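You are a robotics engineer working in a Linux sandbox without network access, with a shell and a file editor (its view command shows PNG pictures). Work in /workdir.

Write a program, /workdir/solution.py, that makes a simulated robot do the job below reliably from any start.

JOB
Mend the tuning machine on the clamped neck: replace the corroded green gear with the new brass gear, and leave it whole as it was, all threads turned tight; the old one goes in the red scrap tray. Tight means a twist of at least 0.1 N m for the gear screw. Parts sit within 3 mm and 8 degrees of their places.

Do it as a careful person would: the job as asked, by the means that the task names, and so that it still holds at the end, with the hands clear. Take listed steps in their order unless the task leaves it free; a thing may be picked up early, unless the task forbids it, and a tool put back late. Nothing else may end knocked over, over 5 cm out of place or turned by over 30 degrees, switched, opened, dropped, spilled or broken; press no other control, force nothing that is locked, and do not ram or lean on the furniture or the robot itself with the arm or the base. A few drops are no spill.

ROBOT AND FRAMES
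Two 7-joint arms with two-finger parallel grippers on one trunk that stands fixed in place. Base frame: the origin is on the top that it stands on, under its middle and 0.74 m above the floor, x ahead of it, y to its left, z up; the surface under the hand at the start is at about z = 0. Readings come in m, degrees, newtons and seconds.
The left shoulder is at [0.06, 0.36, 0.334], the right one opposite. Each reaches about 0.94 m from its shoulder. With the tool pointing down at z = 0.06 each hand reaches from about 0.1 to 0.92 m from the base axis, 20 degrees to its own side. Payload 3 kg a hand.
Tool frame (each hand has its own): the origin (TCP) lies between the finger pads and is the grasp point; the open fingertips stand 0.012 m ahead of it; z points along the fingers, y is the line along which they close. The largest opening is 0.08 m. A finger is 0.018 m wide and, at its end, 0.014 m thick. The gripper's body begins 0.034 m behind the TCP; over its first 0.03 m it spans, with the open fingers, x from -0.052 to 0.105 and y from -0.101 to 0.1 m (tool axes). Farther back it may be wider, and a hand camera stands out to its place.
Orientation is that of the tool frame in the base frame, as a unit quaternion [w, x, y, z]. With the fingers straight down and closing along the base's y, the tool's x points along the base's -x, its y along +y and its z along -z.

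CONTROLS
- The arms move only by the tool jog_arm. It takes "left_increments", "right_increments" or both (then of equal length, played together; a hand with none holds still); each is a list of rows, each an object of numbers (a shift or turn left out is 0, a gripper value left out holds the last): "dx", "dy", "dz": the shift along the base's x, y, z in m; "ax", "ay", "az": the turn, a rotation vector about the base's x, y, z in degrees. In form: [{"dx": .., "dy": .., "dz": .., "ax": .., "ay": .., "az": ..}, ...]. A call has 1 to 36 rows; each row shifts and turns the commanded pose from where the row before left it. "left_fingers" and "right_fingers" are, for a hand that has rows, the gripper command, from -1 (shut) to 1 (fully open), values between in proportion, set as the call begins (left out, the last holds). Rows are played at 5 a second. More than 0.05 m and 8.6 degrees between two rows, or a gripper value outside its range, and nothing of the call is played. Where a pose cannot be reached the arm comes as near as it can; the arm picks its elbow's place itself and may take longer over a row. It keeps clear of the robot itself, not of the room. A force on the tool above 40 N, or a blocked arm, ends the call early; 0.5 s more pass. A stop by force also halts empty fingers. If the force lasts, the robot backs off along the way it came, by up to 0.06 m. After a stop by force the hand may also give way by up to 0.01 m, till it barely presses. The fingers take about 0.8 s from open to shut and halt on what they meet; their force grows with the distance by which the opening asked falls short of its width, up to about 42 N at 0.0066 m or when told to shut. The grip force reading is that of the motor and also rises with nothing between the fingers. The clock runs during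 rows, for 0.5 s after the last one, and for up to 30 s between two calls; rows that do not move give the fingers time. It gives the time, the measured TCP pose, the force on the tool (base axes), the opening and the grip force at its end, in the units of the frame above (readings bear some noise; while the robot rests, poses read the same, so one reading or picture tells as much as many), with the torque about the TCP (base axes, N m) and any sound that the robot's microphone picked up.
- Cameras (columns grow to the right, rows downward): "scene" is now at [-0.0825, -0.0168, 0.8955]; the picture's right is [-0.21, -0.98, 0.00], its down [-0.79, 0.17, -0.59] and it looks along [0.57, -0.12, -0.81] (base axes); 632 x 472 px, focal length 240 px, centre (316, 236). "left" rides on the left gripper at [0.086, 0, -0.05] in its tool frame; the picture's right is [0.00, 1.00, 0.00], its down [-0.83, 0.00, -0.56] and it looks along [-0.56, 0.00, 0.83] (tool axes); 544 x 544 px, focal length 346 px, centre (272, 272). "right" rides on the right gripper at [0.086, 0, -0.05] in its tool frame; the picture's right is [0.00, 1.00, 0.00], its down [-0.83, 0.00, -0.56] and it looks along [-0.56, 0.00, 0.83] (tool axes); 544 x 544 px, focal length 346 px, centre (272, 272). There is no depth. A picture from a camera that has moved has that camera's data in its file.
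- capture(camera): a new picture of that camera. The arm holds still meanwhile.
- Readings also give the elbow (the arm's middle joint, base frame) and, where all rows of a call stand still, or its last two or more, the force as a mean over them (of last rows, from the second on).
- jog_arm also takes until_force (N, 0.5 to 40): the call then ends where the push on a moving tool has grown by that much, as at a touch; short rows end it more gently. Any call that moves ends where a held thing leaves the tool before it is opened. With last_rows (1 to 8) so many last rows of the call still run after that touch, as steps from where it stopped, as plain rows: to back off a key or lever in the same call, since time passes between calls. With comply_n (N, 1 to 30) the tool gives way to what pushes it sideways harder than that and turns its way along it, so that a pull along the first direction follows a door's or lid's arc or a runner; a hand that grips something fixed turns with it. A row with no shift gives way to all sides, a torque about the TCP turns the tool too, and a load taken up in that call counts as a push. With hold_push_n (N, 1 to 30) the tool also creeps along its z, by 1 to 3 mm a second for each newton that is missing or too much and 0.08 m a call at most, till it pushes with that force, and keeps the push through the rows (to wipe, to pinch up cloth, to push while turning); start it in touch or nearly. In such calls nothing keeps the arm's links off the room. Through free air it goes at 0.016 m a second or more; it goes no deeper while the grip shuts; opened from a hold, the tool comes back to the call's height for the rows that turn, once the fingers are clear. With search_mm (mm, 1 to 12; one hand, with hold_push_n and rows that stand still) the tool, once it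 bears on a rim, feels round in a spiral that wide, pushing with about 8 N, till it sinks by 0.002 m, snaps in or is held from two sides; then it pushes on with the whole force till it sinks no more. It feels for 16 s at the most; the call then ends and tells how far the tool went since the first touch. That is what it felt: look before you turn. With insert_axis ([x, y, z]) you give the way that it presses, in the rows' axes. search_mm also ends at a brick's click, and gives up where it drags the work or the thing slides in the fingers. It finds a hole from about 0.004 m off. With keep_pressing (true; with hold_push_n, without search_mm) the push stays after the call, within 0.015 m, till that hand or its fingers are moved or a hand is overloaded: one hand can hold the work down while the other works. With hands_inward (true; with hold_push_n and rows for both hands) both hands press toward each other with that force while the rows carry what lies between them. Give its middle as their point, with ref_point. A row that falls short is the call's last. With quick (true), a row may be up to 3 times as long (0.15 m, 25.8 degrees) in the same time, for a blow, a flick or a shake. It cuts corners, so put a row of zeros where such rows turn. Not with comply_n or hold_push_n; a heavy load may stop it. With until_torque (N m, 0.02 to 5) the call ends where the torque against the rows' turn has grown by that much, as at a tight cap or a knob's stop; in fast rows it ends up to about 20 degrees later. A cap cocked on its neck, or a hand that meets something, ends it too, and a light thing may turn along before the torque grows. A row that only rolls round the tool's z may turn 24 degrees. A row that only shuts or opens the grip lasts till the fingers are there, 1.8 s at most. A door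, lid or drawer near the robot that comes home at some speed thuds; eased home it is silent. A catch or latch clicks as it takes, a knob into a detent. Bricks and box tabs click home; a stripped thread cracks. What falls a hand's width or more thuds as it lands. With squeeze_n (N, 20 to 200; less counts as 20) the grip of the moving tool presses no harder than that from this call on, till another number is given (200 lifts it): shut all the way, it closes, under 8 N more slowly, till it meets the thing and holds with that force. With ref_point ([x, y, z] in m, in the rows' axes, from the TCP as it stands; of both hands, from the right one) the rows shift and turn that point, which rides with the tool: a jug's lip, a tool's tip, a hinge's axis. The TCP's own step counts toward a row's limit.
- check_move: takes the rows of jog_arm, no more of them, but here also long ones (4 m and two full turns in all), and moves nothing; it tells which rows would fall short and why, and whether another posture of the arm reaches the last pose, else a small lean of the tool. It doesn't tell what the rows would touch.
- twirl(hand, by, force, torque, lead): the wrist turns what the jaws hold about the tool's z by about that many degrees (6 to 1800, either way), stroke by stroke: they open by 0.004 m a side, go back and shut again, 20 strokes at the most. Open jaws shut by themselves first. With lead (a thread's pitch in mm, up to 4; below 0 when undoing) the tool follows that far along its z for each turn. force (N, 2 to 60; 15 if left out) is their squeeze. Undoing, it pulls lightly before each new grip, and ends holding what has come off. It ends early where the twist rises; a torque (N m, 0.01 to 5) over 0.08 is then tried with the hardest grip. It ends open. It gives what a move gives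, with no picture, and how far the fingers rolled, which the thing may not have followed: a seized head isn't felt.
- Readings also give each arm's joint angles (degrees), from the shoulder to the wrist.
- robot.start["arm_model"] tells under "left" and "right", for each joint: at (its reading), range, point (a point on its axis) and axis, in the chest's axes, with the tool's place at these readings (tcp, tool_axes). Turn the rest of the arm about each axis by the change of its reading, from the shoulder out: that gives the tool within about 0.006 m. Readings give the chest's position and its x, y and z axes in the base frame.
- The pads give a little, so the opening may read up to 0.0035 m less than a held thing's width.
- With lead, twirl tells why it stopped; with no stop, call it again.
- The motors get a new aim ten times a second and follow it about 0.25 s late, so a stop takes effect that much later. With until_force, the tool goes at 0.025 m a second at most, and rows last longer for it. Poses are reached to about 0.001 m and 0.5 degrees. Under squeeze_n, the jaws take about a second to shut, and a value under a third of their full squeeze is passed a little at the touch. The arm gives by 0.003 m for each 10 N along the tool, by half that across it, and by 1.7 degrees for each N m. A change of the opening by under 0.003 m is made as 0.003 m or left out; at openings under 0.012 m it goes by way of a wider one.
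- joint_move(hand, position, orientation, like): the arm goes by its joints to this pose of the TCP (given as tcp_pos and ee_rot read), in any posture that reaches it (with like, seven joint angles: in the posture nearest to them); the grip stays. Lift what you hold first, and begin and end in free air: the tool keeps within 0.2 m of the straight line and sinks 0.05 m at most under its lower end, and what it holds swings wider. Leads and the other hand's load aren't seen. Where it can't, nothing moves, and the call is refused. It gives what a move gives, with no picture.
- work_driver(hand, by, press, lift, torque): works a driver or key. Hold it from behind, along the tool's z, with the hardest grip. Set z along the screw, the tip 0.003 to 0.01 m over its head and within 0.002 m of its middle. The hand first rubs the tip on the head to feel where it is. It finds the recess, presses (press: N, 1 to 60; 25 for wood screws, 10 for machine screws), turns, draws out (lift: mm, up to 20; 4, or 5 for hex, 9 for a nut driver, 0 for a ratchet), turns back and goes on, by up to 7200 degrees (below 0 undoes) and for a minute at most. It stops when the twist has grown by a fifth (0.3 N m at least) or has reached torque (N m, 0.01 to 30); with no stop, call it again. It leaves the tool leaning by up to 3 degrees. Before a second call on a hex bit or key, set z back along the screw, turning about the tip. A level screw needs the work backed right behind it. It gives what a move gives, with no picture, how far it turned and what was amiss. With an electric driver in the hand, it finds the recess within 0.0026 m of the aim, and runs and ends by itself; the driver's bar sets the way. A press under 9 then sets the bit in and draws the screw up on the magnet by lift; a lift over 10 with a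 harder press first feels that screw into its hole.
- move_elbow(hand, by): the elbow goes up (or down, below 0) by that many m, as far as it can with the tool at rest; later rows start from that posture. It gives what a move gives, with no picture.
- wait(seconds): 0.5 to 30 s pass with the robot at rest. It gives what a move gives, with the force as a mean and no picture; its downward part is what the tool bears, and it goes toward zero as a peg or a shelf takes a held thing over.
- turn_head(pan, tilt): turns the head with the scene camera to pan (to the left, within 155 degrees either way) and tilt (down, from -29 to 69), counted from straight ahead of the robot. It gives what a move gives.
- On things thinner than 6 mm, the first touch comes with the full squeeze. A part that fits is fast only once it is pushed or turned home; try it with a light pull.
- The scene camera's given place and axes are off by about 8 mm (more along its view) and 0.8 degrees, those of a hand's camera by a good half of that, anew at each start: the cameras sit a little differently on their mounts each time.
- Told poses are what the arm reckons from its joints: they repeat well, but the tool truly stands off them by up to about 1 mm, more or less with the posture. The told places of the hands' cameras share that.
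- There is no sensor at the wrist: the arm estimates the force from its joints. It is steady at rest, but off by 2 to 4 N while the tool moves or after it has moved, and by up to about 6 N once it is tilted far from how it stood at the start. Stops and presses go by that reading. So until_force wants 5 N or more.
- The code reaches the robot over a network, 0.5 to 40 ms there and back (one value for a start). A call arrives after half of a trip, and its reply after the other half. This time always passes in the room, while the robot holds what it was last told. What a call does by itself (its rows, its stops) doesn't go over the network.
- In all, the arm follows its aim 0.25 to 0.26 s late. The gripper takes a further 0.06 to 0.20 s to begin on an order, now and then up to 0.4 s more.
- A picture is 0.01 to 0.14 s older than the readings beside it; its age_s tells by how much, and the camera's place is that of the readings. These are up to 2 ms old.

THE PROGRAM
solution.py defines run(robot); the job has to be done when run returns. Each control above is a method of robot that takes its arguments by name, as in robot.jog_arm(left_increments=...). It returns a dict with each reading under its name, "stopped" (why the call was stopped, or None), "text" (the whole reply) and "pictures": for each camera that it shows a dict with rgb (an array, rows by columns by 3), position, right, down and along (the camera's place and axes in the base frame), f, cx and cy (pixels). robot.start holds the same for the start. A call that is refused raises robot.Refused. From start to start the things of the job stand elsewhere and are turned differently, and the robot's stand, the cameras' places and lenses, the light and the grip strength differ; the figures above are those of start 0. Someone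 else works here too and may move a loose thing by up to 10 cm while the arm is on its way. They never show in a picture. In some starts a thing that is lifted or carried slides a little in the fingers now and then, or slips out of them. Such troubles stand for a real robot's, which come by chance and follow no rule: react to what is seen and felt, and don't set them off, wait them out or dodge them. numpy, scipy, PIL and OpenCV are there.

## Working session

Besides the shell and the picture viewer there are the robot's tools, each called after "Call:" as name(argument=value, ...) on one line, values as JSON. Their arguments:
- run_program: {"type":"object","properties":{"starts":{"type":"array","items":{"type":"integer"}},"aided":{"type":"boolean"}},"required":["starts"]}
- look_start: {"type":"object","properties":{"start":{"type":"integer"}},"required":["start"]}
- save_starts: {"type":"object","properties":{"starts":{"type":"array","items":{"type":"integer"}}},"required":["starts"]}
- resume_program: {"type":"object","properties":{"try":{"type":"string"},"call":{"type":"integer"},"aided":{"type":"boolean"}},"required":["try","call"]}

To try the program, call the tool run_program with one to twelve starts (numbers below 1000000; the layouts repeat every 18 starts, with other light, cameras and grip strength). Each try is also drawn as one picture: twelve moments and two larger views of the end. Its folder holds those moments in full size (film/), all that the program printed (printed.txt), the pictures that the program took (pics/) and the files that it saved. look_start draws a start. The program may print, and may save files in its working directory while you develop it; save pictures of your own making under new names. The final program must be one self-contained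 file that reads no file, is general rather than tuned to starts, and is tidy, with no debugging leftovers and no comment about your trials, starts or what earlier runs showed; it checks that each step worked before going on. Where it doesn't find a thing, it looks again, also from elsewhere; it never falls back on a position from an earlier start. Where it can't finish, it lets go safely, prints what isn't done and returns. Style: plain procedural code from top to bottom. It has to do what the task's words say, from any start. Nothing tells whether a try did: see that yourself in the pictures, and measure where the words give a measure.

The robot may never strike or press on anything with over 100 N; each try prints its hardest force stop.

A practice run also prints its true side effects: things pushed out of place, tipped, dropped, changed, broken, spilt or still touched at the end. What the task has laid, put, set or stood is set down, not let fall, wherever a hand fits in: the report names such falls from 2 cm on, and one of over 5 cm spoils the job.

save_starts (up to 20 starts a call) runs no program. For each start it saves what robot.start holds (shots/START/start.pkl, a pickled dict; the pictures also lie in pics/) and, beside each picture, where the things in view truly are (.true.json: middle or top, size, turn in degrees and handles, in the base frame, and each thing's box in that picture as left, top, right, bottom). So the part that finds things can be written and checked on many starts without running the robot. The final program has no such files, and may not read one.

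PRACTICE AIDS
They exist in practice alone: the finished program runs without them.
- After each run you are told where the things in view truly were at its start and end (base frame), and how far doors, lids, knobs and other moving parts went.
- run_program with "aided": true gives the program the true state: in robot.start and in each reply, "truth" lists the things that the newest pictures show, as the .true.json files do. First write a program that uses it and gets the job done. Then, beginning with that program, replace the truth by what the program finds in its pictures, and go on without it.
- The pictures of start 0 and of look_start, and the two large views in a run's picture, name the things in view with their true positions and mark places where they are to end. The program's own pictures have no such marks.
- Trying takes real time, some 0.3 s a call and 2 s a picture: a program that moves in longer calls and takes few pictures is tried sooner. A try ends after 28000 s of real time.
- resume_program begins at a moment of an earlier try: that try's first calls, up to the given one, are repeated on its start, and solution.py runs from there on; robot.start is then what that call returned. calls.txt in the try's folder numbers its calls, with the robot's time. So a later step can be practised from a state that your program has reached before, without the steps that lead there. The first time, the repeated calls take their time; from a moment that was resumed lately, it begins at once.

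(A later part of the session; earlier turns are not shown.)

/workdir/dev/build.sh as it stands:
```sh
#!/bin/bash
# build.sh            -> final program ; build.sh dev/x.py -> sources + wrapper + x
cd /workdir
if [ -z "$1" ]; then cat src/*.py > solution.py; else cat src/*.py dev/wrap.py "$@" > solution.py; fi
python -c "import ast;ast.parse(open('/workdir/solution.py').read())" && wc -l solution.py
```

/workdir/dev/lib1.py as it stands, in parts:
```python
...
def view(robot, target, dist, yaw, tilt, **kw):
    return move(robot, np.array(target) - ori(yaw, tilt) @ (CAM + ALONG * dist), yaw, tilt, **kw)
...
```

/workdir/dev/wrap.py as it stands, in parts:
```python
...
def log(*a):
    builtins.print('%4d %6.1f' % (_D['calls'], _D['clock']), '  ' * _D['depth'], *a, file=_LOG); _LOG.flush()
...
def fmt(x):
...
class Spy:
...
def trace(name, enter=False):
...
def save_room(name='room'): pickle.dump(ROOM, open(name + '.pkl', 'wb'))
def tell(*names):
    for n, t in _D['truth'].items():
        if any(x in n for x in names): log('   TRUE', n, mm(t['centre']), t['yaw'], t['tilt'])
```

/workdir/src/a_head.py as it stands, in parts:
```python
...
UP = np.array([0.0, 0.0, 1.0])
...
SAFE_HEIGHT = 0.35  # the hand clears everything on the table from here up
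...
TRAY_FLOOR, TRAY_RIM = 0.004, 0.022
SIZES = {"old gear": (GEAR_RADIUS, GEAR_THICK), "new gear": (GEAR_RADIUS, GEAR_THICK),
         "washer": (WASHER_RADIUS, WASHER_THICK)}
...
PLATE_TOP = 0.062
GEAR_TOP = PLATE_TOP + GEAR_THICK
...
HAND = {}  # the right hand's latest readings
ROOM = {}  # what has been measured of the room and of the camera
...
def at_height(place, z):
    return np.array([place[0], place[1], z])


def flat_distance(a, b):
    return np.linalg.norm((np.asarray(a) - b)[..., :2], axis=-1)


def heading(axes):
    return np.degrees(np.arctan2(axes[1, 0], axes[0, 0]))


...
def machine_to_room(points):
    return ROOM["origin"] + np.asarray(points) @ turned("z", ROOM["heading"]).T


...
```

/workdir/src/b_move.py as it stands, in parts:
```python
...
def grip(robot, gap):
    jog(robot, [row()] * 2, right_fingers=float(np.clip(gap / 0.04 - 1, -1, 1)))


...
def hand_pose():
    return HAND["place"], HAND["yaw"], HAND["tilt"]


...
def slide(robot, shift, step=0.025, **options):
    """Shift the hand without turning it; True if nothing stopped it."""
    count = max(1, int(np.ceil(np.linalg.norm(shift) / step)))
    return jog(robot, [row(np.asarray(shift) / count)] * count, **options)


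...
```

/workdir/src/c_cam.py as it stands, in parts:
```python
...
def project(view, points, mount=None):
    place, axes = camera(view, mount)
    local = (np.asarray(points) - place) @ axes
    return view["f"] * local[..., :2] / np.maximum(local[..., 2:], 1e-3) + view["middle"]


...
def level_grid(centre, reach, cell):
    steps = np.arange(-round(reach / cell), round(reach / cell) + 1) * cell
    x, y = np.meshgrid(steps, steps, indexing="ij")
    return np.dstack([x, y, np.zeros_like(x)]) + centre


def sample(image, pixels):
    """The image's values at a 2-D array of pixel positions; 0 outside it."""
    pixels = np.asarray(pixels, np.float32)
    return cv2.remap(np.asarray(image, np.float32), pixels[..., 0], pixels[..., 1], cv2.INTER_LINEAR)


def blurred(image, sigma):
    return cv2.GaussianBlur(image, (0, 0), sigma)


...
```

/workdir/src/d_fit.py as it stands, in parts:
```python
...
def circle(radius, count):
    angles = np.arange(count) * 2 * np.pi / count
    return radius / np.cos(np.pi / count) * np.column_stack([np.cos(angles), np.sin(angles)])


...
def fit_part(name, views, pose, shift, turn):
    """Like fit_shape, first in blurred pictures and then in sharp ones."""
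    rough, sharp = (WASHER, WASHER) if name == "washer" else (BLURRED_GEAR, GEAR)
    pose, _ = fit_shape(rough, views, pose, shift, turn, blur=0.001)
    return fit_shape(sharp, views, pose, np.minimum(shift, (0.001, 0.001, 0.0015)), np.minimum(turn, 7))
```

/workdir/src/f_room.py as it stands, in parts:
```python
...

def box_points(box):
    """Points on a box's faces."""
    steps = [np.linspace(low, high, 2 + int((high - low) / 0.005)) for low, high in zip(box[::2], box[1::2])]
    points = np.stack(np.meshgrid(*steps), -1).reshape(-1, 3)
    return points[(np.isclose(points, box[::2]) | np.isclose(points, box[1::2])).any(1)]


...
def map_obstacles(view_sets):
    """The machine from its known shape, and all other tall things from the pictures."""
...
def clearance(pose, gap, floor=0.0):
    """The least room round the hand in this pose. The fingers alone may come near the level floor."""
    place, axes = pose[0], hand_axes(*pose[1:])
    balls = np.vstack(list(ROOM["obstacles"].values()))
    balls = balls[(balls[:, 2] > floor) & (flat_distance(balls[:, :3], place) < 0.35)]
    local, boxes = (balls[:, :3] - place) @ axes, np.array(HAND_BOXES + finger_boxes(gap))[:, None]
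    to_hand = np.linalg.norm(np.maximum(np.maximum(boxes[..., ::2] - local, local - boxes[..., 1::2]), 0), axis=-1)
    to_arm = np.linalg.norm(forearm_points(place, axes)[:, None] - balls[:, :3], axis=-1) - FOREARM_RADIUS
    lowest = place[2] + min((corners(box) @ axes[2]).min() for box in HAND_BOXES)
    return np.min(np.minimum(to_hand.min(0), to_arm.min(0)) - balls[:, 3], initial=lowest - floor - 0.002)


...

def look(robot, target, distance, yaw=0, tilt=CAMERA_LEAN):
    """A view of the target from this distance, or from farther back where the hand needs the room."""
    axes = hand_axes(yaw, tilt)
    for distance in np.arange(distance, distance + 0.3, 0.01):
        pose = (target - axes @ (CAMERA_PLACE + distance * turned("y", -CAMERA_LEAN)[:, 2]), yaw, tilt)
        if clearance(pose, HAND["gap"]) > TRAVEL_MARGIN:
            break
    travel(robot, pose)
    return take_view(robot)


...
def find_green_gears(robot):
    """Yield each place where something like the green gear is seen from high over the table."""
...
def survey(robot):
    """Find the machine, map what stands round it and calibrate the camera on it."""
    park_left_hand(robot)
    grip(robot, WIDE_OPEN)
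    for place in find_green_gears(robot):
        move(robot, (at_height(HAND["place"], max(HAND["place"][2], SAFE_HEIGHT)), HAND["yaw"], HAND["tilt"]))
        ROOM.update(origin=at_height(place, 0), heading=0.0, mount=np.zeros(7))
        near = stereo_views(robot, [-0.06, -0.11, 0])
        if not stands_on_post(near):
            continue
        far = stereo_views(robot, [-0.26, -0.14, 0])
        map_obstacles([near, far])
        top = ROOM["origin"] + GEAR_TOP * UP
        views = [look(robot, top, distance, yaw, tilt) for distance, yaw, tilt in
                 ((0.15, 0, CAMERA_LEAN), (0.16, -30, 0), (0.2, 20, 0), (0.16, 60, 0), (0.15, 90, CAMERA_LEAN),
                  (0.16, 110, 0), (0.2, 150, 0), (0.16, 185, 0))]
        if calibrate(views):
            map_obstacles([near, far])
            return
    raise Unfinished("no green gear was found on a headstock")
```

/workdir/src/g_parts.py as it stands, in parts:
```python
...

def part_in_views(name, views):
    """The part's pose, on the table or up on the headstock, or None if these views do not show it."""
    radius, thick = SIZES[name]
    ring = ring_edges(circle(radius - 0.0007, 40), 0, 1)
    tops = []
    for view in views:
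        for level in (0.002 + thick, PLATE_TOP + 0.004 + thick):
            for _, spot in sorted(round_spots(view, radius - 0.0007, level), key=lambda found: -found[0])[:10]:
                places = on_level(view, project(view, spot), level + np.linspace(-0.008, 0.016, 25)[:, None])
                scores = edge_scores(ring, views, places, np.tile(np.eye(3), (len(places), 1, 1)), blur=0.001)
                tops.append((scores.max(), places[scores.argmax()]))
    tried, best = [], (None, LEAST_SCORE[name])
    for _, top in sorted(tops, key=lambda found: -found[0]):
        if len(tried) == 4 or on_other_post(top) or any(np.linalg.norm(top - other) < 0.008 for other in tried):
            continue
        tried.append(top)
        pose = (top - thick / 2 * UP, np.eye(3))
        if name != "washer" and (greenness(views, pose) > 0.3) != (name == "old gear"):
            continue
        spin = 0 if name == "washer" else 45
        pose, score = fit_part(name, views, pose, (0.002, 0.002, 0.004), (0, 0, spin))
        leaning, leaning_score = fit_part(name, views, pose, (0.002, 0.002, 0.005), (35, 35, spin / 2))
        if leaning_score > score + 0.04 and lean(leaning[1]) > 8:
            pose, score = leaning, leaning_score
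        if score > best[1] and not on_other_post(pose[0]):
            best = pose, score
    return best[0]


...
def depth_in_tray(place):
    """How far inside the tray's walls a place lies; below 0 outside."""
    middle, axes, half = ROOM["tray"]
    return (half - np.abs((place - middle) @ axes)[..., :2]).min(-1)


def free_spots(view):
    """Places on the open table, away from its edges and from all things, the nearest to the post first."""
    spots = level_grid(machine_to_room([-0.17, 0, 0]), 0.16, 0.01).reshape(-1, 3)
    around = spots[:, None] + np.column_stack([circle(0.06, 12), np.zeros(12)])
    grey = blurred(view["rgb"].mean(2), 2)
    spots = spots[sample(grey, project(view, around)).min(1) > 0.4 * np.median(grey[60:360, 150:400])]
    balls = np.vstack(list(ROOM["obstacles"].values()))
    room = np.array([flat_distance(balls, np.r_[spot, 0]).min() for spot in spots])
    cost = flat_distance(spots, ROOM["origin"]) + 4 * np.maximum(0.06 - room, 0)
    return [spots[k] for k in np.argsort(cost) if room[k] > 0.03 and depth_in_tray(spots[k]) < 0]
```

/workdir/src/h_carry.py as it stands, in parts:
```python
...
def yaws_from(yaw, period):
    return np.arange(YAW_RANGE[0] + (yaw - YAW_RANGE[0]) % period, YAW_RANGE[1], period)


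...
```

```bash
    slide(robot, seen[0] + place - part[0] - 0.75 * 0 - way - tool_place(view))
    goal = HAND["place"] + way
    if not slide(robot, way, 0.003, until_force=TOUCH):
        if np.linalg.norm(HAND["place"] - goal) > 0.003:
            slide(robot, -way)
            return False
        slide(robot, 0.001 * UP)
    grip(robot, 0)
    if not holding(name):
        grip(robot, gap)
        slide(robot, -way)
    return holding(name)


def still_holding(name):
    """Whether the part is in the jaws; if it has left them, it is to be sought under the hand."""
    if not holding(name):
        ROOM["places"][name] = at_height(HAND["place"], 0.03)
    return holding(name)


def pick_up(robot, name, part, plan):
    if plan is None:
        raise Unfinished(f"the hand cannot get at the {name}")
    if not take_hold(robot, name, part, plan):
        return False
    slide(robot, plan[1] - plan[0][0], 0.004, until_force=12)
    return still_holding(name)


def let_go(robot, gap, way):
    grip(robot, gap)
    slide(robot, way, 0.012)


def set_down(robot, name, bottoms, tilts):
    """Set the held part down by touch on the first of these places where the hand fits in."""
    plan = next(filter(None, (plan_hand(robot, name, bottom, yaws_from(0, 15), (tilt,))
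                              for tilt in tilts for bottom in bottoms)), None)
    if plan is None:
        raise Unfinished(f"there is no room to set the {name} down")
    (place, yaw, tilt), hover, gap = plan
    if travel(robot, (hover, yaw, tilt)) and move(robot, (place + 0.008 * UP, yaw, tilt), 0.004, until_force=TOUCH):
        slide(robot, -0.014 * UP, 0.001, until_force=TOUCH)
    if not still_holding(name):
        return False
    if HAND["place"][2] > place[2] + 0.012:
        raise Unfinished(f"the {name} does not reach its resting place")
    let_go(robot, gap, hover - HAND["place"])
    keep_part(name, (place - 0.01 * UP, np.eye(3)))
    return True


def held_pose(name, view):
    """The pose of the part in the jaws, with its x along the hand's, and the fit's score."""
    thick = SIZES[name][1]
    expected = (tool_place(view) + (FINGERTIP - thick / 3) * view["tool"][:, 2], view["tool"] @ np.diag([-1.0, 1, -1]))
    return fit_part(name, [view], expected, (0.006, 0.001, 0.005), (2, 16, 0 if name == "washer" else 16))


def line_up(robot, name, height):
    """Bring the held part's middle to this height over the post, upright and square; True if it is there."""
    for _ in range(7):
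        view = take_view(robot)
        if not still_holding(name):
            return False
        (place, axes), score = held_pose(name, view)
        miss = post_seen(view) + height * UP - place
        twist = 0 if name == "washer" else wrapped(ROOM["heading"] - heading(axes), 90)
        slant = np.degrees(np.arcsin(axes[2, 0]))
        slant = slant if abs(slant) > 3 else 0
        if score < LEAST_SCORE[name] or abs(HAND["yaw"] + twist - ROOM["heading"] - 90) > 13:
            return False
        if np.linalg.norm(miss[:2]) < 0.0003 and abs(miss[2]) < 0.001 and abs(twist) < 1.5 and not slant:
            return True
        yaw, tilt = HAND["yaw"] + twist, HAND["tilt"] + slant
        swing = (hand_axes(yaw, tilt) @ view["tool"].T - np.eye(3)) @ (place - tool_place(view))
        move(robot, (HAND["place"] + miss - swing, yaw, tilt), 0.005, until_force=10)
    return np.linalg.norm(miss) < 0.0015


def put_on_post(robot, name, seat):
    """Lower the held part over the post till its underside rests at the height seat; True if it got there."""
    radius, thick = SIZES[name]
    drop = 0.012
    over = (ROOM["origin"] + (seat + FINGERTIP + drop + 0.012) * UP, ROOM["heading"] + 90, 0)
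    if not travel(robot, over):
        return still_holding(name) and False
    for _ in range(3):
        if not line_up(robot, name, seat + thick / 2 + drop):
            return False
        start = HAND["place"]
        slide(robot, -(drop + 0.004) * UP, 0.001, until_force=TOUCH)
        if holding(name) and start[2] - HAND["place"][2] < drop - 0.002:
            jog(robot, [row()] * 3, hold_push_n=9, search_mm=2)
        if not still_holding(name):
            return False
        if start[2] - HAND["place"][2] > drop - 0.002:
            let_go(robot, 2 * radius + 0.004, 0.03 * UP)
            ROOM["places"][name] = ROOM["origin"] + (seat + thick / 2) * UP
            return True
        slide(robot, (start[2] - HAND["place"][2]) * UP, 0.004)
    return False

E
cat > src/i_screw.py <<'E'

# -------------------------------------------------------------- turning the screw

def centre_over_post(robot, yaw):
    """Stand the hand's axis on the screw's, just above the head."""
    if not travel(robot, (ROOM["origin"] + (HEAD_TOP + FINGERTIP + 0.022) * UP, yaw, 0)):
        raise Unfinished("the way to the screw is blocked")
    slide(robot, -0.012 * UP)
    for _ in range(5):
        view = take_view(robot)
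        miss = at_height(post_seen(view) - tool_place(view), 0)
        if np.linalg.norm(miss) < 0.0003:
            break
        slide(robot, miss)


def feel_head(robot):
    """The height of the screw's head, by a touch with the shut jaws."""
    grip(robot, 0)
    centre_over_post(robot, np.mean(YAW_RANGE))
    if slide(robot, -0.014 * UP, 0.0006, until_force=5):
        raise Unfinished("there is no screw on the post")
    note(robot.wait(seconds=0.5))
    height = HAND["place"][2] - FINGERTIP
    slide(robot, 0.01 * UP)
    return height


def roll(robot, yaw, pace=23):
    """Turn the hand about its own axis to this yaw, by at most pace degrees a row."""
    count = 1 + int(abs(yaw - HAND["yaw"]) / pace)
    return jog(robot, [row(turn=(yaw - HAND["yaw"]) / count * HAND["axes"][:, 2] * -1)] * count)


def jaws_round_head(robot):
    grip(robot, SCREW_OPENING)
    centre_over_post(robot, np.mean(YAW_RANGE))
    slide(robot, (WASHER_TOP + 0.001 + FINGERTIP - HAND["place"][2]) * UP, 0.002, until_force=TOUCH)
    if HAND["stopped"]:
        slide(robot, 0.001 * UP)


def stroke(robot, tighten, pace=23):
    """Turn the screw by its head through the wrist's whole range; the twist that the hand bears at the end."""
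    start, end = YAW_RANGE[::-1] if tighten else YAW_RANGE
    follow = (-0.0005 if tighten else 0.0005) * UP
    roll(robot, start)
    grip(robot, 0)
    if not 2 * HEAD_RADIUS - 0.004 < HAND["gap"] < 2 * HEAD_RADIUS + 0.001:
        grip(robot, SCREW_OPENING)
        raise Unfinished("the jaws do not hold the screw's head")
    slide(robot, follow)
    roll(robot, end, pace)
    twist = HAND["twist"]
    grip(robot, SCREW_OPENING)
    twist -= HAND["twist"]
    slide(robot, -follow)
    return twist


def turn_screw(robot, strokes, tighten, pace=23):
    jaws_round_head(robot)
    twists = [stroke(robot, tighten, pace) for _ in range(strokes)]
    roll(robot, np.mean(YAW_RANGE))
    slide(robot, 0.025 * UP)
    return twists

E
cat > src/z_run.py <<'E'

# ---------------------------------------------------------------- the job's steps

def on_post(name, pose, seat):
    return (flat_distance(pose[0], ROOM["origin"]) < 0.002 and lean(pose[1]) < 6
            and abs(pose[0][2] - SIZES[name][1] / 2 - seat) < 0.002)


def look_things_over(robot):
    """Nothing is taken apart before the tray and the new gear have been seen."""
    keep_part("old gear", (ROOM["origin"] + (GEAR_TOP - GEAR_THICK / 2) * UP, np.eye(3)))
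    keep_part("washer", (ROOM["origin"] + (WASHER_TOP - WASHER_THICK / 2) * UP, np.eye(3)))
    ROOM["table view"] = find_tray(robot)
    locate(robot, "new gear")


def undo_screw(robot):
    ROOM["offset"] = ROOM["offset"] - np.clip(feel_head(robot) - HEAD_TOP, -0.003, 0.003) * UP
    strokes = 1 + THREAD_DEGREES // np.ptp(YAW_RANGE)
    for _ in range(3):
        turn_screw(robot, strokes, False)
        if feel_head(robot) > HEAD_TOP + 0.003:
            return
        strokes = 3
    raise Unfinished("the screw does not come up")


def lay_aside(robot, name):
    return set_down(robot, name, free_spots(ROOM["table view"])[:60:4], (HAND["tilt"],))


def take_off_screw(robot):
    """The washer is lifted with the loose screw hanging in it, and the two are stood on the table."""
    for _ in range(ATTEMPTS):
        pose, views = locate(robot, "washer")
        if pose[0][2] < 0.03:
            return
        plan = plan_grasp(robot, "washer", pose)
        if not pick_up(robot, "washer", pose, plan):
            continue
        if HAND["stopped"]:  # the thread still holds the screw
            move(robot, plan[0], 0.002, until_force=TOUCH)
            let_go(robot, plan[2], 0.03 * UP)
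            turn_screw(robot, 2, False)
        else:
            lay_aside(robot, "washer")
    raise Unfinished("the screw and its washer do not come off")


def scrap_old_gear(robot):
    placed = False
    for _ in range(ATTEMPTS):
        find_tray(robot)
        pose, _ = locate(robot, "old gear")
        if placed and depth_in_tray(pose[0]) > 0.01 and pose[0][2] < TRAY_FLOOR + GEAR_THICK:
            return
        placed = False
        if pick_up(robot, "old gear", pose, plan_grasp(robot, "old gear", pose)):
            spots = level_grid(ROOM["tray"][0] + TRAY_FLOOR * UP, 0.04, 0.008).reshape(-1, 3)
            spots = sorted(spots[depth_in_tray(spots) > GEAR_RADIUS + 0.006], key=lambda spot: -depth_in_tray(spot))
            placed = set_down(robot, "old gear", spots, [HAND["tilt"] + tilt for tilt in (0, -12, 15, 30)])
    raise Unfinished("the old gear does not get into the tray")


def fit_new_gear(robot):
    for _ in range(ATTEMPTS):
        pose, _ = locate(robot, "new gear")
        if on_post("new gear", pose, PLATE_TOP):
            return
        plan = plan_grasp(robot, "new gear", pose, square=True) if lean(pose[1]) < 10 else None
        if pick_up(robot, "new gear", pose, plan or plan_grasp(robot, "new gear", pose)):
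            if not (plan and put_on_post(robot, "new gear", PLATE_TOP)) and holding("new gear"):
                lay_aside(robot, "new gear")
    raise Unfinished("the new gear does not go on its post")


def put_back_screw(robot):
    for _ in range(ATTEMPTS):
        pose, views = locate(robot, "washer")
        if on_post("washer", pose, GEAR_TOP):
            return
        plan = plan_grasp(robot, "washer", pose)
        if pick_up(robot, "washer", pose, plan):
            if not (plan[0][2] == 0 and put_on_post(robot, "washer", GEAR_TOP)) and holding("washer"):
                lay_aside(robot, "washer")
    raise Unfinished("the screw and its washer do not go back")


def tighten_screw(robot):
    strokes = 1 + THREAD_DEGREES // np.ptp(YAW_RANGE)
    for _ in range(3):
        turn_screw(robot, strokes, True)
        if feel_head(robot) < HEAD_TOP + 0.0008:
            turn_screw(robot, 4, True, pace=5)
            return
    raise Unfinished("the screw does not go home")


def withdraw(robot):
    """Put down whatever is still held, and lift the open hand clear."""
    travel(robot, (at_height(HAND["place"], SAFE_HEIGHT), HAND["yaw"], HAND["tilt"]))
    grip(robot, WIDE_OPEN)


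def run(robot):
    ROOM.update(mount=np.zeros(7), white=np.ones(3), offset=NONE, obstacles={"none": np.zeros((0, 4))}, places={})
    note(robot.start)
    steps = [("find the machine", survey), ("find the tray and the new gear", look_things_over),
             ("undo the screw", undo_screw), ("take off the screw and washer", take_off_screw),
             ("put the old gear in the tray", scrap_old_gear), ("fit the new gear", fit_new_gear),
             ("put back the washer and screw", put_back_screw), ("tighten the screw", tighten_screw)]
    for number, (_, step) in enumerate(steps):
        try:
            step(robot)
        except (Unfinished, robot.Refused) as trouble:
            print(f"Stopped, since {trouble}. Not done: " + ", ".join(words for words, _ in steps[number:]) + ".")
            break
    else:
        print("The new gear is on, its screw is tight and the old gear lies in the tray.")
    withdraw(robot)
E
python - <<'E'
s=open('/workdir/src/a_head.py').read()
s=s.replace("FINGERTIP = 0.012\n","FINGERTIP, FINGER_HALF_WIDTH, WIDE_OPEN = 0.012, 0.009, 0.08\n")
s=s.replace("SAFE_HEIGHT = 0.35  # the hand clears everything on the table from here up\n","""SHOULDER, FOREARM_RADIUS = np.array([0.06, -0.36, 0.334]), 0.055

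SAFE_HEIGHT = 0.35  # the hand clears everything on the table from here up
SURVEY_HEIGHT = 0.46  # the camera's, with the hand above the safe height
TRAVEL_MARGIN = 0.014  # leaves room for a part in the jaws
TILTS = (0, -12, 15, 30, 45)  # those tried where the hand is cramped
TOUCH = 6  # newtons
SCREW_OPENING = 0.019
ATTEMPTS = 8
LEAST_SCORE = {"old gear": 0.2, "new gear": 0.2, "washer": 0.3}  # a worse fit is not the part
""")
open('/workdir/src/a_head.py','w').write(s)
s=open('/workdir/src/c_cam.py').read()
s=s.replace('np.asarray(picture["rgb"], np.float32) * ROOM["white"]','(picture["rgb"] * ROOM["white"]).astype(np.float32)').replace("((0.009, 0.014, -0.006","((FINGER_HALF_WIDTH, 0.014, -0.006")
open('/workdir/src/c_cam.py','w').write(s)
s=open('/workdir/src/h_carry.py').read()
s=s.replace(" - 0.75 * 0","")
open('/workdir/src/h_carry.py','w').write(s)
E
cat > /tmp/t6.py <<'E'
exec(open('/workdir/dev/off.py').read())
class Rb:
    def check_move(self,**k): return {}
_f=fit_part
def fit_part(*a):
    r=_f(*a); print('    fit',np.round((r[0][0]-ROOM['origin'])*1e3,1),'h%.1f l%.1f s%.2f'%(heading(r[0][1]),lean(r[0][1]),r[1])); return r
ims=[]
for s in (0,1,5,6,13,14,17):
    run=f'018_start{s}'; R(run); ROOM.update(places={}); t0=time.time()
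    map_obstacles([[W(run,c+k) for k in range(3)] for c in (2,5)]); t1=time.time()
    v=W(run,19); vs=[W(run,20),W(run,21)]
    print(s,{k:len(b) for k,b in ROOM['obstacles'].items()},tray_in_view(v),ROOM['tray'][0],heading(ROOM['tray'][1]),ROOM['tray'][2],T(v,'red scrap')['centre'],T(v,'red scrap')['yaw'])
    p=part_in_views('new gear',vs); t=T(vs[0],'new brass'); t2=time.time()
    print('  found',np.round((p[0]-t['centre'])*1e3,1),round(wrapped(heading(p[1])-t['yaw'],90),1),'%.1f %.1f'%(t1-t0,t2-t1))
    ims.append(overlay(vs[0],[(GEAR,p)],p[0],half=40,zoom=5,gain=1))
    HAND.update(place=np.array([.5,-.1,.2]),yaw=0,tilt=0,axes=hand_axes(0,0))
    print('  plan',plan_grasp(Rb(),'new gear',p,True),plan_grasp(Rb(),'new gear',p),'%.1f'%(time.time()-t2))
    keep_part('new gear',p); print('  spot',free_spots(v)[0]-ROOM['origin'])
mosaic(ims,4,'/tmp/m1.png')
E
python /tmp/t6.py
```

```text
0 {'machine': 5582, 'tall': 1813} True [ 0.4029 -0.2087  0.    ] 7.585694313049316 [0.0492 0.0389] [0.401, -0.208, 0.011] -172.0
    fit [-77.9  12.9   4. ] h-2.6 l0.0 s0.79
    fit [-78.6  12.3   3.3] h-3.3 l12.6 s0.75
    fit [35.9 82.6  5.1] h30.8 l0.0 s0.15
    fit [36.4 83.7  6.8] h48.1 l15.4 s0.16
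    fit [-57.1  51.2  70.9] h-20.8 l0.0 s0.06
    fit [-56.7  51.8  69.6] h-11.9 l20.0 s0.08
  found [ 0.7 -0.5  0. ] 0.4 2.3 1.5
  plan None ((array([ 0.5517, -0.1925,  0.0162]), np.float64(180.17247354365765), 30), array([ 0.5292, -0.1925,  0.0552]), 0.037) 1.0
  spot [-0.09   -0.0905  0.    ]
1 {'machine': 5582, 'tall': 1741} True [ 0.454  -0.1895  0.    ] 49.47709274291992 [0.0397 0.0489] [0.453, -0.189, 0.011] -41.0
    fit [-259.1   53.6    3. ] h5.1 l0.0 s0.84
    fit [-260.    53.     4.6] h4.6 l15.6 s0.77
    fit [-258.7   54.3   11.5] h5.1 l0.0 s0.44
    fit [-260.1   54.2    6.4] h6.5 l17.3 s0.72
    fit [-204.4  -27.3   67.9] h8.1 l0.0 s0.12
    fit [-205.7  -25.9   73. ] h27.4 l26.8 s0.14
    fit [-284.8  -77.5   -3.1] h23.7 l0.0 s0.06
    fit [-283.9  -76.3    0.4] h58.1 l42.3 s0.09
  found [-0.6  0.3 -1. ] 0.1 2.1 1.8
  plan ((array([ 0.3694, -0.0517,  0.0133]), np.float64(95.1018860852205), 0), array([ 0.3694, -0.0517,  0.0483]), 0.037) ((array([ 0.3694, -0.0517,  0.0133]), np.float64(40.5727792524229), 0), array([ 0.3694, -0.0517,  0.0483]), 0.037) 0.4
  spot [-0.13    0.0183  0.    ]
5 {'machine': 5582, 'tall': 1874} True [ 0.497  -0.0306  0.    ] 85.91949462890625 [0.0393 0.0488] [0.498, -0.03, 0.011] -4.0
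    fit [-168.8  -24.2    4.9] h-46.3 l0.0 s0.80
    fit [-168.9  -23.8    4.8] h-46.3 l6.6 s0.80
    fit [-61.2 -17.9  71.4] h-8.1 l0.0 s0.07
    fit [-60.8 -18.3  72.6] h-24.5 l19.0 s0.09
    fit [-66.2  48.3  76.8] h-11.5 l0.0 s0.05
    fit [-67.1  47.4  78.9] h-25.4 l5.0 s0.06
    fit [-243.1  -71.8   71. ] h33.4 l0.0 s0.08
    fit [-241.3  -72.8   75.9] h44.0 l27.5 s0.12
  found [-1.1  0.3  0.9] -0.3 2.2 2.0
  plan ((array([ 0.4589, -0.1287,  0.0142]), np.float64(43.67060659802512), 0), array([ 0.4589, -0.1287,  0.0492]), 0.037) ((array([ 0.4589, -0.1287,  0.0142]), np.float64(59.628300682147646), 0), array([ 0.4589, -0.1287,  0.0492]), 0.037) 0.5
  spot [-0.09   -0.0889  0.    ]
6 {'machine': 5582, 'tall': 1716} True [ 0.5017 -0.2111  0.    ] 34.19606399536133 [0.0393 0.0488] [0.502, -0.21, 0.011] -56.0
    fit [-74.3 -95.    2.5] h13.5 l0.0 s0.76
    fit [-75.4 -95.1   4.7] h13.4 l16.7 s0.70
    fit [-56.7 -20.7  70.6] h3.9 l0.0 s0.08
    fit [-56.1 -18.6  67.1] h9.5 l13.9 s0.08
    fit [  -0.8 -111.7   11.9] h-43.1 l0.0 s0.07
    fit [  -1.4 -111.    13.7] h-77.5 l39.8 s0.18
    fit [-27.7  -7.2  63.5] h5.1 l0.0 s0.14
    fit [-28.  -10.1  66.8] h-13.3 l23.7 s0.17
  found [-1.1 -0.1 -1.5] -0.5 2.2 1.7
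  plan None ((array([ 0.5039, -0.3501,  0.0149]), np.float64(19.73386531984898), -12), array([ 0.5039, -0.3501,  0.0499]), 0.037) 0.6
  spot [-0.14   -0.0392  0.    ]
13 {'machine': 5582, 'tall': 1802} True [ 0.4903 -0.1767  0.    ] 87.77411651611328 [0.0493 0.0391] [0.49, -0.176, 0.011] -92.0
    fit [-104.6   44.3    5.3] h-15.1 l0.0 s0.76
    fit [-105.2   44.5    5.1] h-15.3 l10.2 s0.74
    fit [-5.9 70.6 68.2] h18.3 l0.0 s0.16
    fit [-4.4 69.3 70.9] h11.1 l17.7 s0.19
    fit [-58.4  52.4  70.1] h-17.1 l0.0 s0.04
    fit [-56.6  51.8  69.6] h-26.8 l34.6 s0.06
  found [-0.1 -0.7  1.3] -0.1 2.3 1.5
  plan None ((array([ 0.5249, -0.0607,  0.0175]), np.float64(139.8826611325182), 30), array([ 0.5249, -0.0607,  0.0525]), 0.037) 1.0
  spot [-0.09    0.1203  0.    ]
14 {'machine': 5582, 'tall': 1864} True [ 0.3645 -0.0795  0.    ] 89.38602447509766 [0.0386 0.051 ] [0.362, -0.08, 0.011] 180.0
    fit [-156.1   74.1    8.5] h6.6 l0.0 s0.66
    fit [-156.3   73.6    3.6] h6.3 l7.4 s0.80
    fit [-241.7   43.5   83.8] h14.8 l0.0 s0.08
    fit [-239.9   44.2   86.1] h5.6 l26.5 s0.09
    fit [-66.7  56.8  82.9] h3.3 l0.0 s0.07
    fit [-68.1  57.8  83.5] h0.5 l23.1 s0.09
    fit [-230.8    6.6   10.6] h-6.7 l0.0 s0.07
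    fit [-228.4    5.1    6. ] h16.9 l28.7 s0.09
  found [0.9 0.3 4.5] -0.4 2.3 1.8
  plan ((array([ 0.4739, -0.0307,  0.0179]), np.float64(6.566588974593749), 0), array([ 0.4739, -0.0307,  0.0529]), 0.037) ((array([ 0.4739, -0.0307,  0.0179]), np.float64(39.52015478114929), 0), array([ 0.4739, -0.0307,  0.0529]), 0.037) 0.4
  spot [-0.09   -0.0886  0.    ]
17 {'machine': 5582, 'tall': 1757} True [ 0.5226 -0.0314  0.    ] 20.216503143310547 [0.0389 0.0488] [0.523, -0.031, 0.011] -70.0
    fit [-51.8 -72.7  -7.5] h-20.4 l0.0 s0.09
    fit [-50.1 -71.4  -8. ] h-34.4 l1.3 s0.07
    fit [-207.2  -24.7    5.5] h-34.7 l0.0 s0.84
    fit [-208.   -24.5    4.7] h-35.1 l12.4 s0.80
    fit [-161.2   70.5   63.5] h22.4 l0.0 s0.12
    fit [-160.4   71.6   63.8] h20.1 l11.7 s0.14
    fit [-141.7  105.     7.2] h-28.4 l0.0 s0.07
    fit [-138.   106.3   11.3] h-28.3 l33.5 s0.12
  found [-0.4  0.   1.5] 0.3 2.2 1.7
  plan ((array([ 0.4216, -0.13  ,  0.0148]), np.float64(55.34860135506183), 0), array([ 0.4216, -0.13  ,  0.0498]), 0.037) ((array([ 0.4216, -0.13  ,  0.0148]), np.float64(80.18028745470751), 0), array([ 0.4216, -0.13  ,  0.0498]), 0.037) 0.4
  spot [-0.08   -0.0905  0.    ]
```

```bash
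cd /workdir; python - <<'E'
s=open('/workdir/src/g_parts.py').read()
s=s.replace('''        pose, score = fit_part(name, views, pose, (0.002, 0.002, 0.004), (0, 0, spin))
''','''        pose, score = fit_part(name, views, pose, (0.002, 0.002, 0.009), (0, 0, spin))
''')
s=s.replace('''            pose, score = leaning, leaning_score
''','''            pose, score = leaning, leaning_score
        elif score > best[1]:
            pose = settled(name, views, pose)
''')
s=s.replace('''def part_in_views(name''','''def settled(name, views, pose):
    """A level part's pose, fitted again at the height of the surface that bears it."""
    place, thick = pose[0], SIZES[name][1]
    levels = np.array([TRAY_FLOOR if depth_in_tray(place) > 0 else 0, PLATE_TOP, GEAR_TOP]) + thick / 2
    z = levels[np.abs(levels - place[2]).argmin()]
    if abs(z - place[2]) > 0.0035:
        return pose
    return fit_part(name, views, (at_height(place, z), pose[1]), (0.002, 0.002, 0), (0, 0, 2))[0]


def part_in_views(name''')
a=s.index('def free_spots')
s=s[:a]+'''def free_spots(view):
    """Places on the open table where the upright hand has room, the nearest to the post first."""
    spots = level_grid(machine_to_room([-0.17, 0, 0]), 0.16, 0.02).reshape(-1, 3)
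    around = spots[:, None] + np.column_stack([circle(0.06, 12), np.zeros(12)])
    grey = blurred(view["rgb"].mean(2), 2)
    spots = spots[sample(grey, project(view, around)).min(1) > 0.4 * np.median(grey[60:360, 150:400])]
    balls = np.vstack(list(ROOM["obstacles"].values()))[:, :3]
    costs = []
    for spot in spots[depth_in_tray(spots) < 0]:
        room = flat_distance(balls, spot).min()
        if room > 0.025 and clearance((spot + FINGERTIP * UP, ROOM["heading"], 0), 0.04) > 0.008:
            costs.append((flat_distance(spot, ROOM["origin"]) + 3 * max(0.06 - room, 0), *spot))
    return np.reshape(sorted(costs), (-1, 4))[:, 1:]

'''
open('/workdir/src/g_parts.py','w').write(s)
s=open('/workdir/src/h_carry.py').read()
s=s.replace("def set_down(robot, name, bottoms, tilts):","def set_down(robot, name, bottoms, yaws, tilts):").replace("bottom, yaws_from(0, 15), (tilt,))","bottom, yaws, (tilt,))")
s=s.replace('''    slide(robot, plan[1] - plan[0][0], 0.004, until_force=12)
''','''    HAND["square yaw"] = HAND["yaw"] + ROOM["heading"] - heading(part[1])
    slide(robot, plan[1] - plan[0][0], 0.004, until_force=12)
''')
open('/workdir/src/h_carry.py','w').write(s)
s=open('/workdir/src/z_run.py').read()
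s=s.replace('''    return set_down(robot, name, free_spots(ROOM["table view"])[:60:4], (HAND["tilt"],))''','''    """Set the held part down on the open table; a gear with its hole square to the post."""
    yaws = yaws_from(0, 15) if name == "washer" else yaws_from(HAND["square yaw"], 90)
    return set_down(robot, name, free_spots(ROOM["table view"]), yaws, (HAND["tilt"],))''')
s=s.replace('''spots, [HAND["tilt"]''','''spots, yaws_from(0, 15), [HAND["tilt"]''')
s=s.replace('''obstacles={"none": np.zeros((0, 4))}, places={})''','''obstacles={}, places={})''')
open('/workdir/src/z_run.py','w').write(s)
s=open('/workdir/src/f_room.py').read()
s=s.replace('''    balls = np.vstack(list(ROOM["obstacles"].values()))\n    balls = balls[(''','''    balls = all_obstacles()\n    balls = balls[(''')
s=s.replace('''def box_points(box):''','''def all_obstacles():
    return np.vstack([np.zeros((0, 4)), *ROOM["obstacles"].values()])


def box_points(box):''')
s=s.replace("to_hand.min(0), to_arm.min(0)","to_hand.min(0), to_arm.min(0)")
s=s.replace('''    grip(robot, WIDE_OPEN)
    for place in find_green_gears(robot):
        move(robot, (at_height(HAND["place"], max(HAND["place"][2], SAFE_HEIGHT)), HAND["yaw"], HAND["tilt"]))
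''','''    grip(robot, WIDE_OPEN)
    rise(robot)
    for place in find_green_gears(robot):
''')
s=s.replace('''            map_obstacles([near, far])
            return
''','''            map_obstacles([near, far])
            return
        rise(robot)
''')
s=s.replace('''def look(robot''','''def rise(robot):
    move(robot, (at_height(HAND["place"], max(HAND["place"][2], SAFE_HEIGHT)), HAND["yaw"], HAND["tilt"]))


def look(robot''')
open('/workdir/src/f_room.py','w').write(s)
s=open('/workdir/src/g_parts.py').read()
s=s.replace('np.vstack(list(ROOM["obstacles"].values()))[:, :3]','all_obstacles()[:, :3]')
open('/workdir/src/g_parts.py','w').write(s)
E
cat > dev/full.py <<'E'
for _n in ('survey look_things_over undo_screw take_off_screw scrap_old_gear fit_new_gear put_back_screw tighten_screw locate pick_up set_down put_on_post line_up turn_screw find_tray').split(): trace(_n, True)
for _n in ('calibrate stands_on_post part_in_views plan_grasp take_hold held_pose post_seen feel_head fit_part screw_in_views').split(): trace(_n)
def after(name, *names):
    f = globals()[name]
    def g(*a, **k):
        r = f(*a, **k); tell(*names); save_room(); return r
    globals()[name] = g
def _locate(robot, name, f=locate):
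    r = f(robot, name); tell(*{'washer': ('washer', 'gear screw'), 'old gear': ('corroded',), 'new gear': ('brass',)}[name]); save_room(); return r
locate = _locate
after('turn_screw', 'gear screw'); after('line_up', 'gear')
def _move(robot, pose, *a, f=move, **k):
    r = f(robot, pose, *a, **k)
    if not r and not HAND['stopped']: log('SHORT', fmt(pose), fmt(hand_pose()))
    return r
move = _move
def run(robot, f=run):
    f(Spy(robot)); log('END')
E
dev/build.sh dev/full.py
```

```text
1235 solution.py
```

Call:
run_program(starts=[1,0], aided=true)

```text
start 1: the program ran to its end; ended at 785 s after 649 calls; force stops 2, the hardest at 40 N; side effects: none; picture: runs/019_start1/film.png
truly, at the start (base frame, m): new brass gear middle [0.37, -0.052, 0.004], turned 5.0 degrees; thick gear washer middle [0.629, -0.105, 0.072], turned 180.0 degrees; gear screw middle [0.629, -0.105, 0.071], turned 180.0 degrees; corroded green gear middle [0.629, -0.105, 0.066], turned 180.0 degrees; tray top [0.453, -0.189, 0.004], turned -41.0 degrees; leaflet middle [0.396, -0.396, 0.133], turned 177.0 degrees; green cross screwdriver middle [0.294, -0.196, 0.082], turned 180.0 degrees; red scrap tray middle [0.453, -0.189, 0.011], turned -41.0 degrees
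truly, at the end (base frame, m): new brass gear middle [0.629, -0.105, 0.066], turned 1.0 degrees; thick gear washer middle [0.502, -0.086, 0.002], turned -85.0 degrees; gear screw middle [0.502, -0.086, 0.007], turned -124.0 degrees; corroded green gear middle [0.453, -0.19, 0.008], turned 135.0 degrees; tray top [0.453, -0.189, 0.004], turned -41.0 degrees; green cross screwdriver middle [0.294, -0.196, 0.082], turned 180.0 degrees; red scrap tray middle [0.453, -0.189, 0.011], turned -41.0 degrees; leaflet middle [0.396, -0.396, 0.133], turned 177.0 degrees
Stopped, since the screw and its washer do not go back. Not done: put back the washer and screw, tighten the screw.

start 0: the program ran to its end; ended at 586 s after 454 calls; force stops 1, the hardest at 40 N; side effects: none; picture: runs/019_start0/film.png
truly, at the start (base frame, m): new brass gear middle [0.551, -0.192, 0.004], turned -3.0 degrees; thick gear washer middle [0.629, -0.205, 0.072], turned 180.0 degrees; gear screw middle [0.629, -0.205, 0.071], turned -180.0 degrees; corroded green gear middle [0.629, -0.205, 0.066], turned 180.0 degrees; tray top [0.401, -0.208, 0.004], turned -172.0 degrees; green cross screwdriver middle [0.294, -0.296, 0.082], turned -180.0 degrees; leaflet middle [0.409, -0.5, 0.133], turned -173.0 degrees; red scrap tray middle [0.401, -0.208, 0.011], turned -172.0 degrees
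truly, at the end (base frame, m): new brass gear middle [0.629, -0.205, 0.066], turned -90.0 degrees; thick gear washer middle [0.5, -0.286, 0.002], turned 157.0 degrees; gear screw middle [0.499, -0.286, 0.007], turned 117.0 degrees; corroded green gear middle [0.403, -0.208, 0.008], turned 165.0 degrees; tray top [0.401, -0.208, 0.004], turned -172.0 degrees; red scrap tray middle [0.401, -0.208, 0.011], turned -172.0 degrees
Stopped, since the hand cannot get at the new gear. Not done: fit the new gear, put back the washer and screw, tighten the screw.
```

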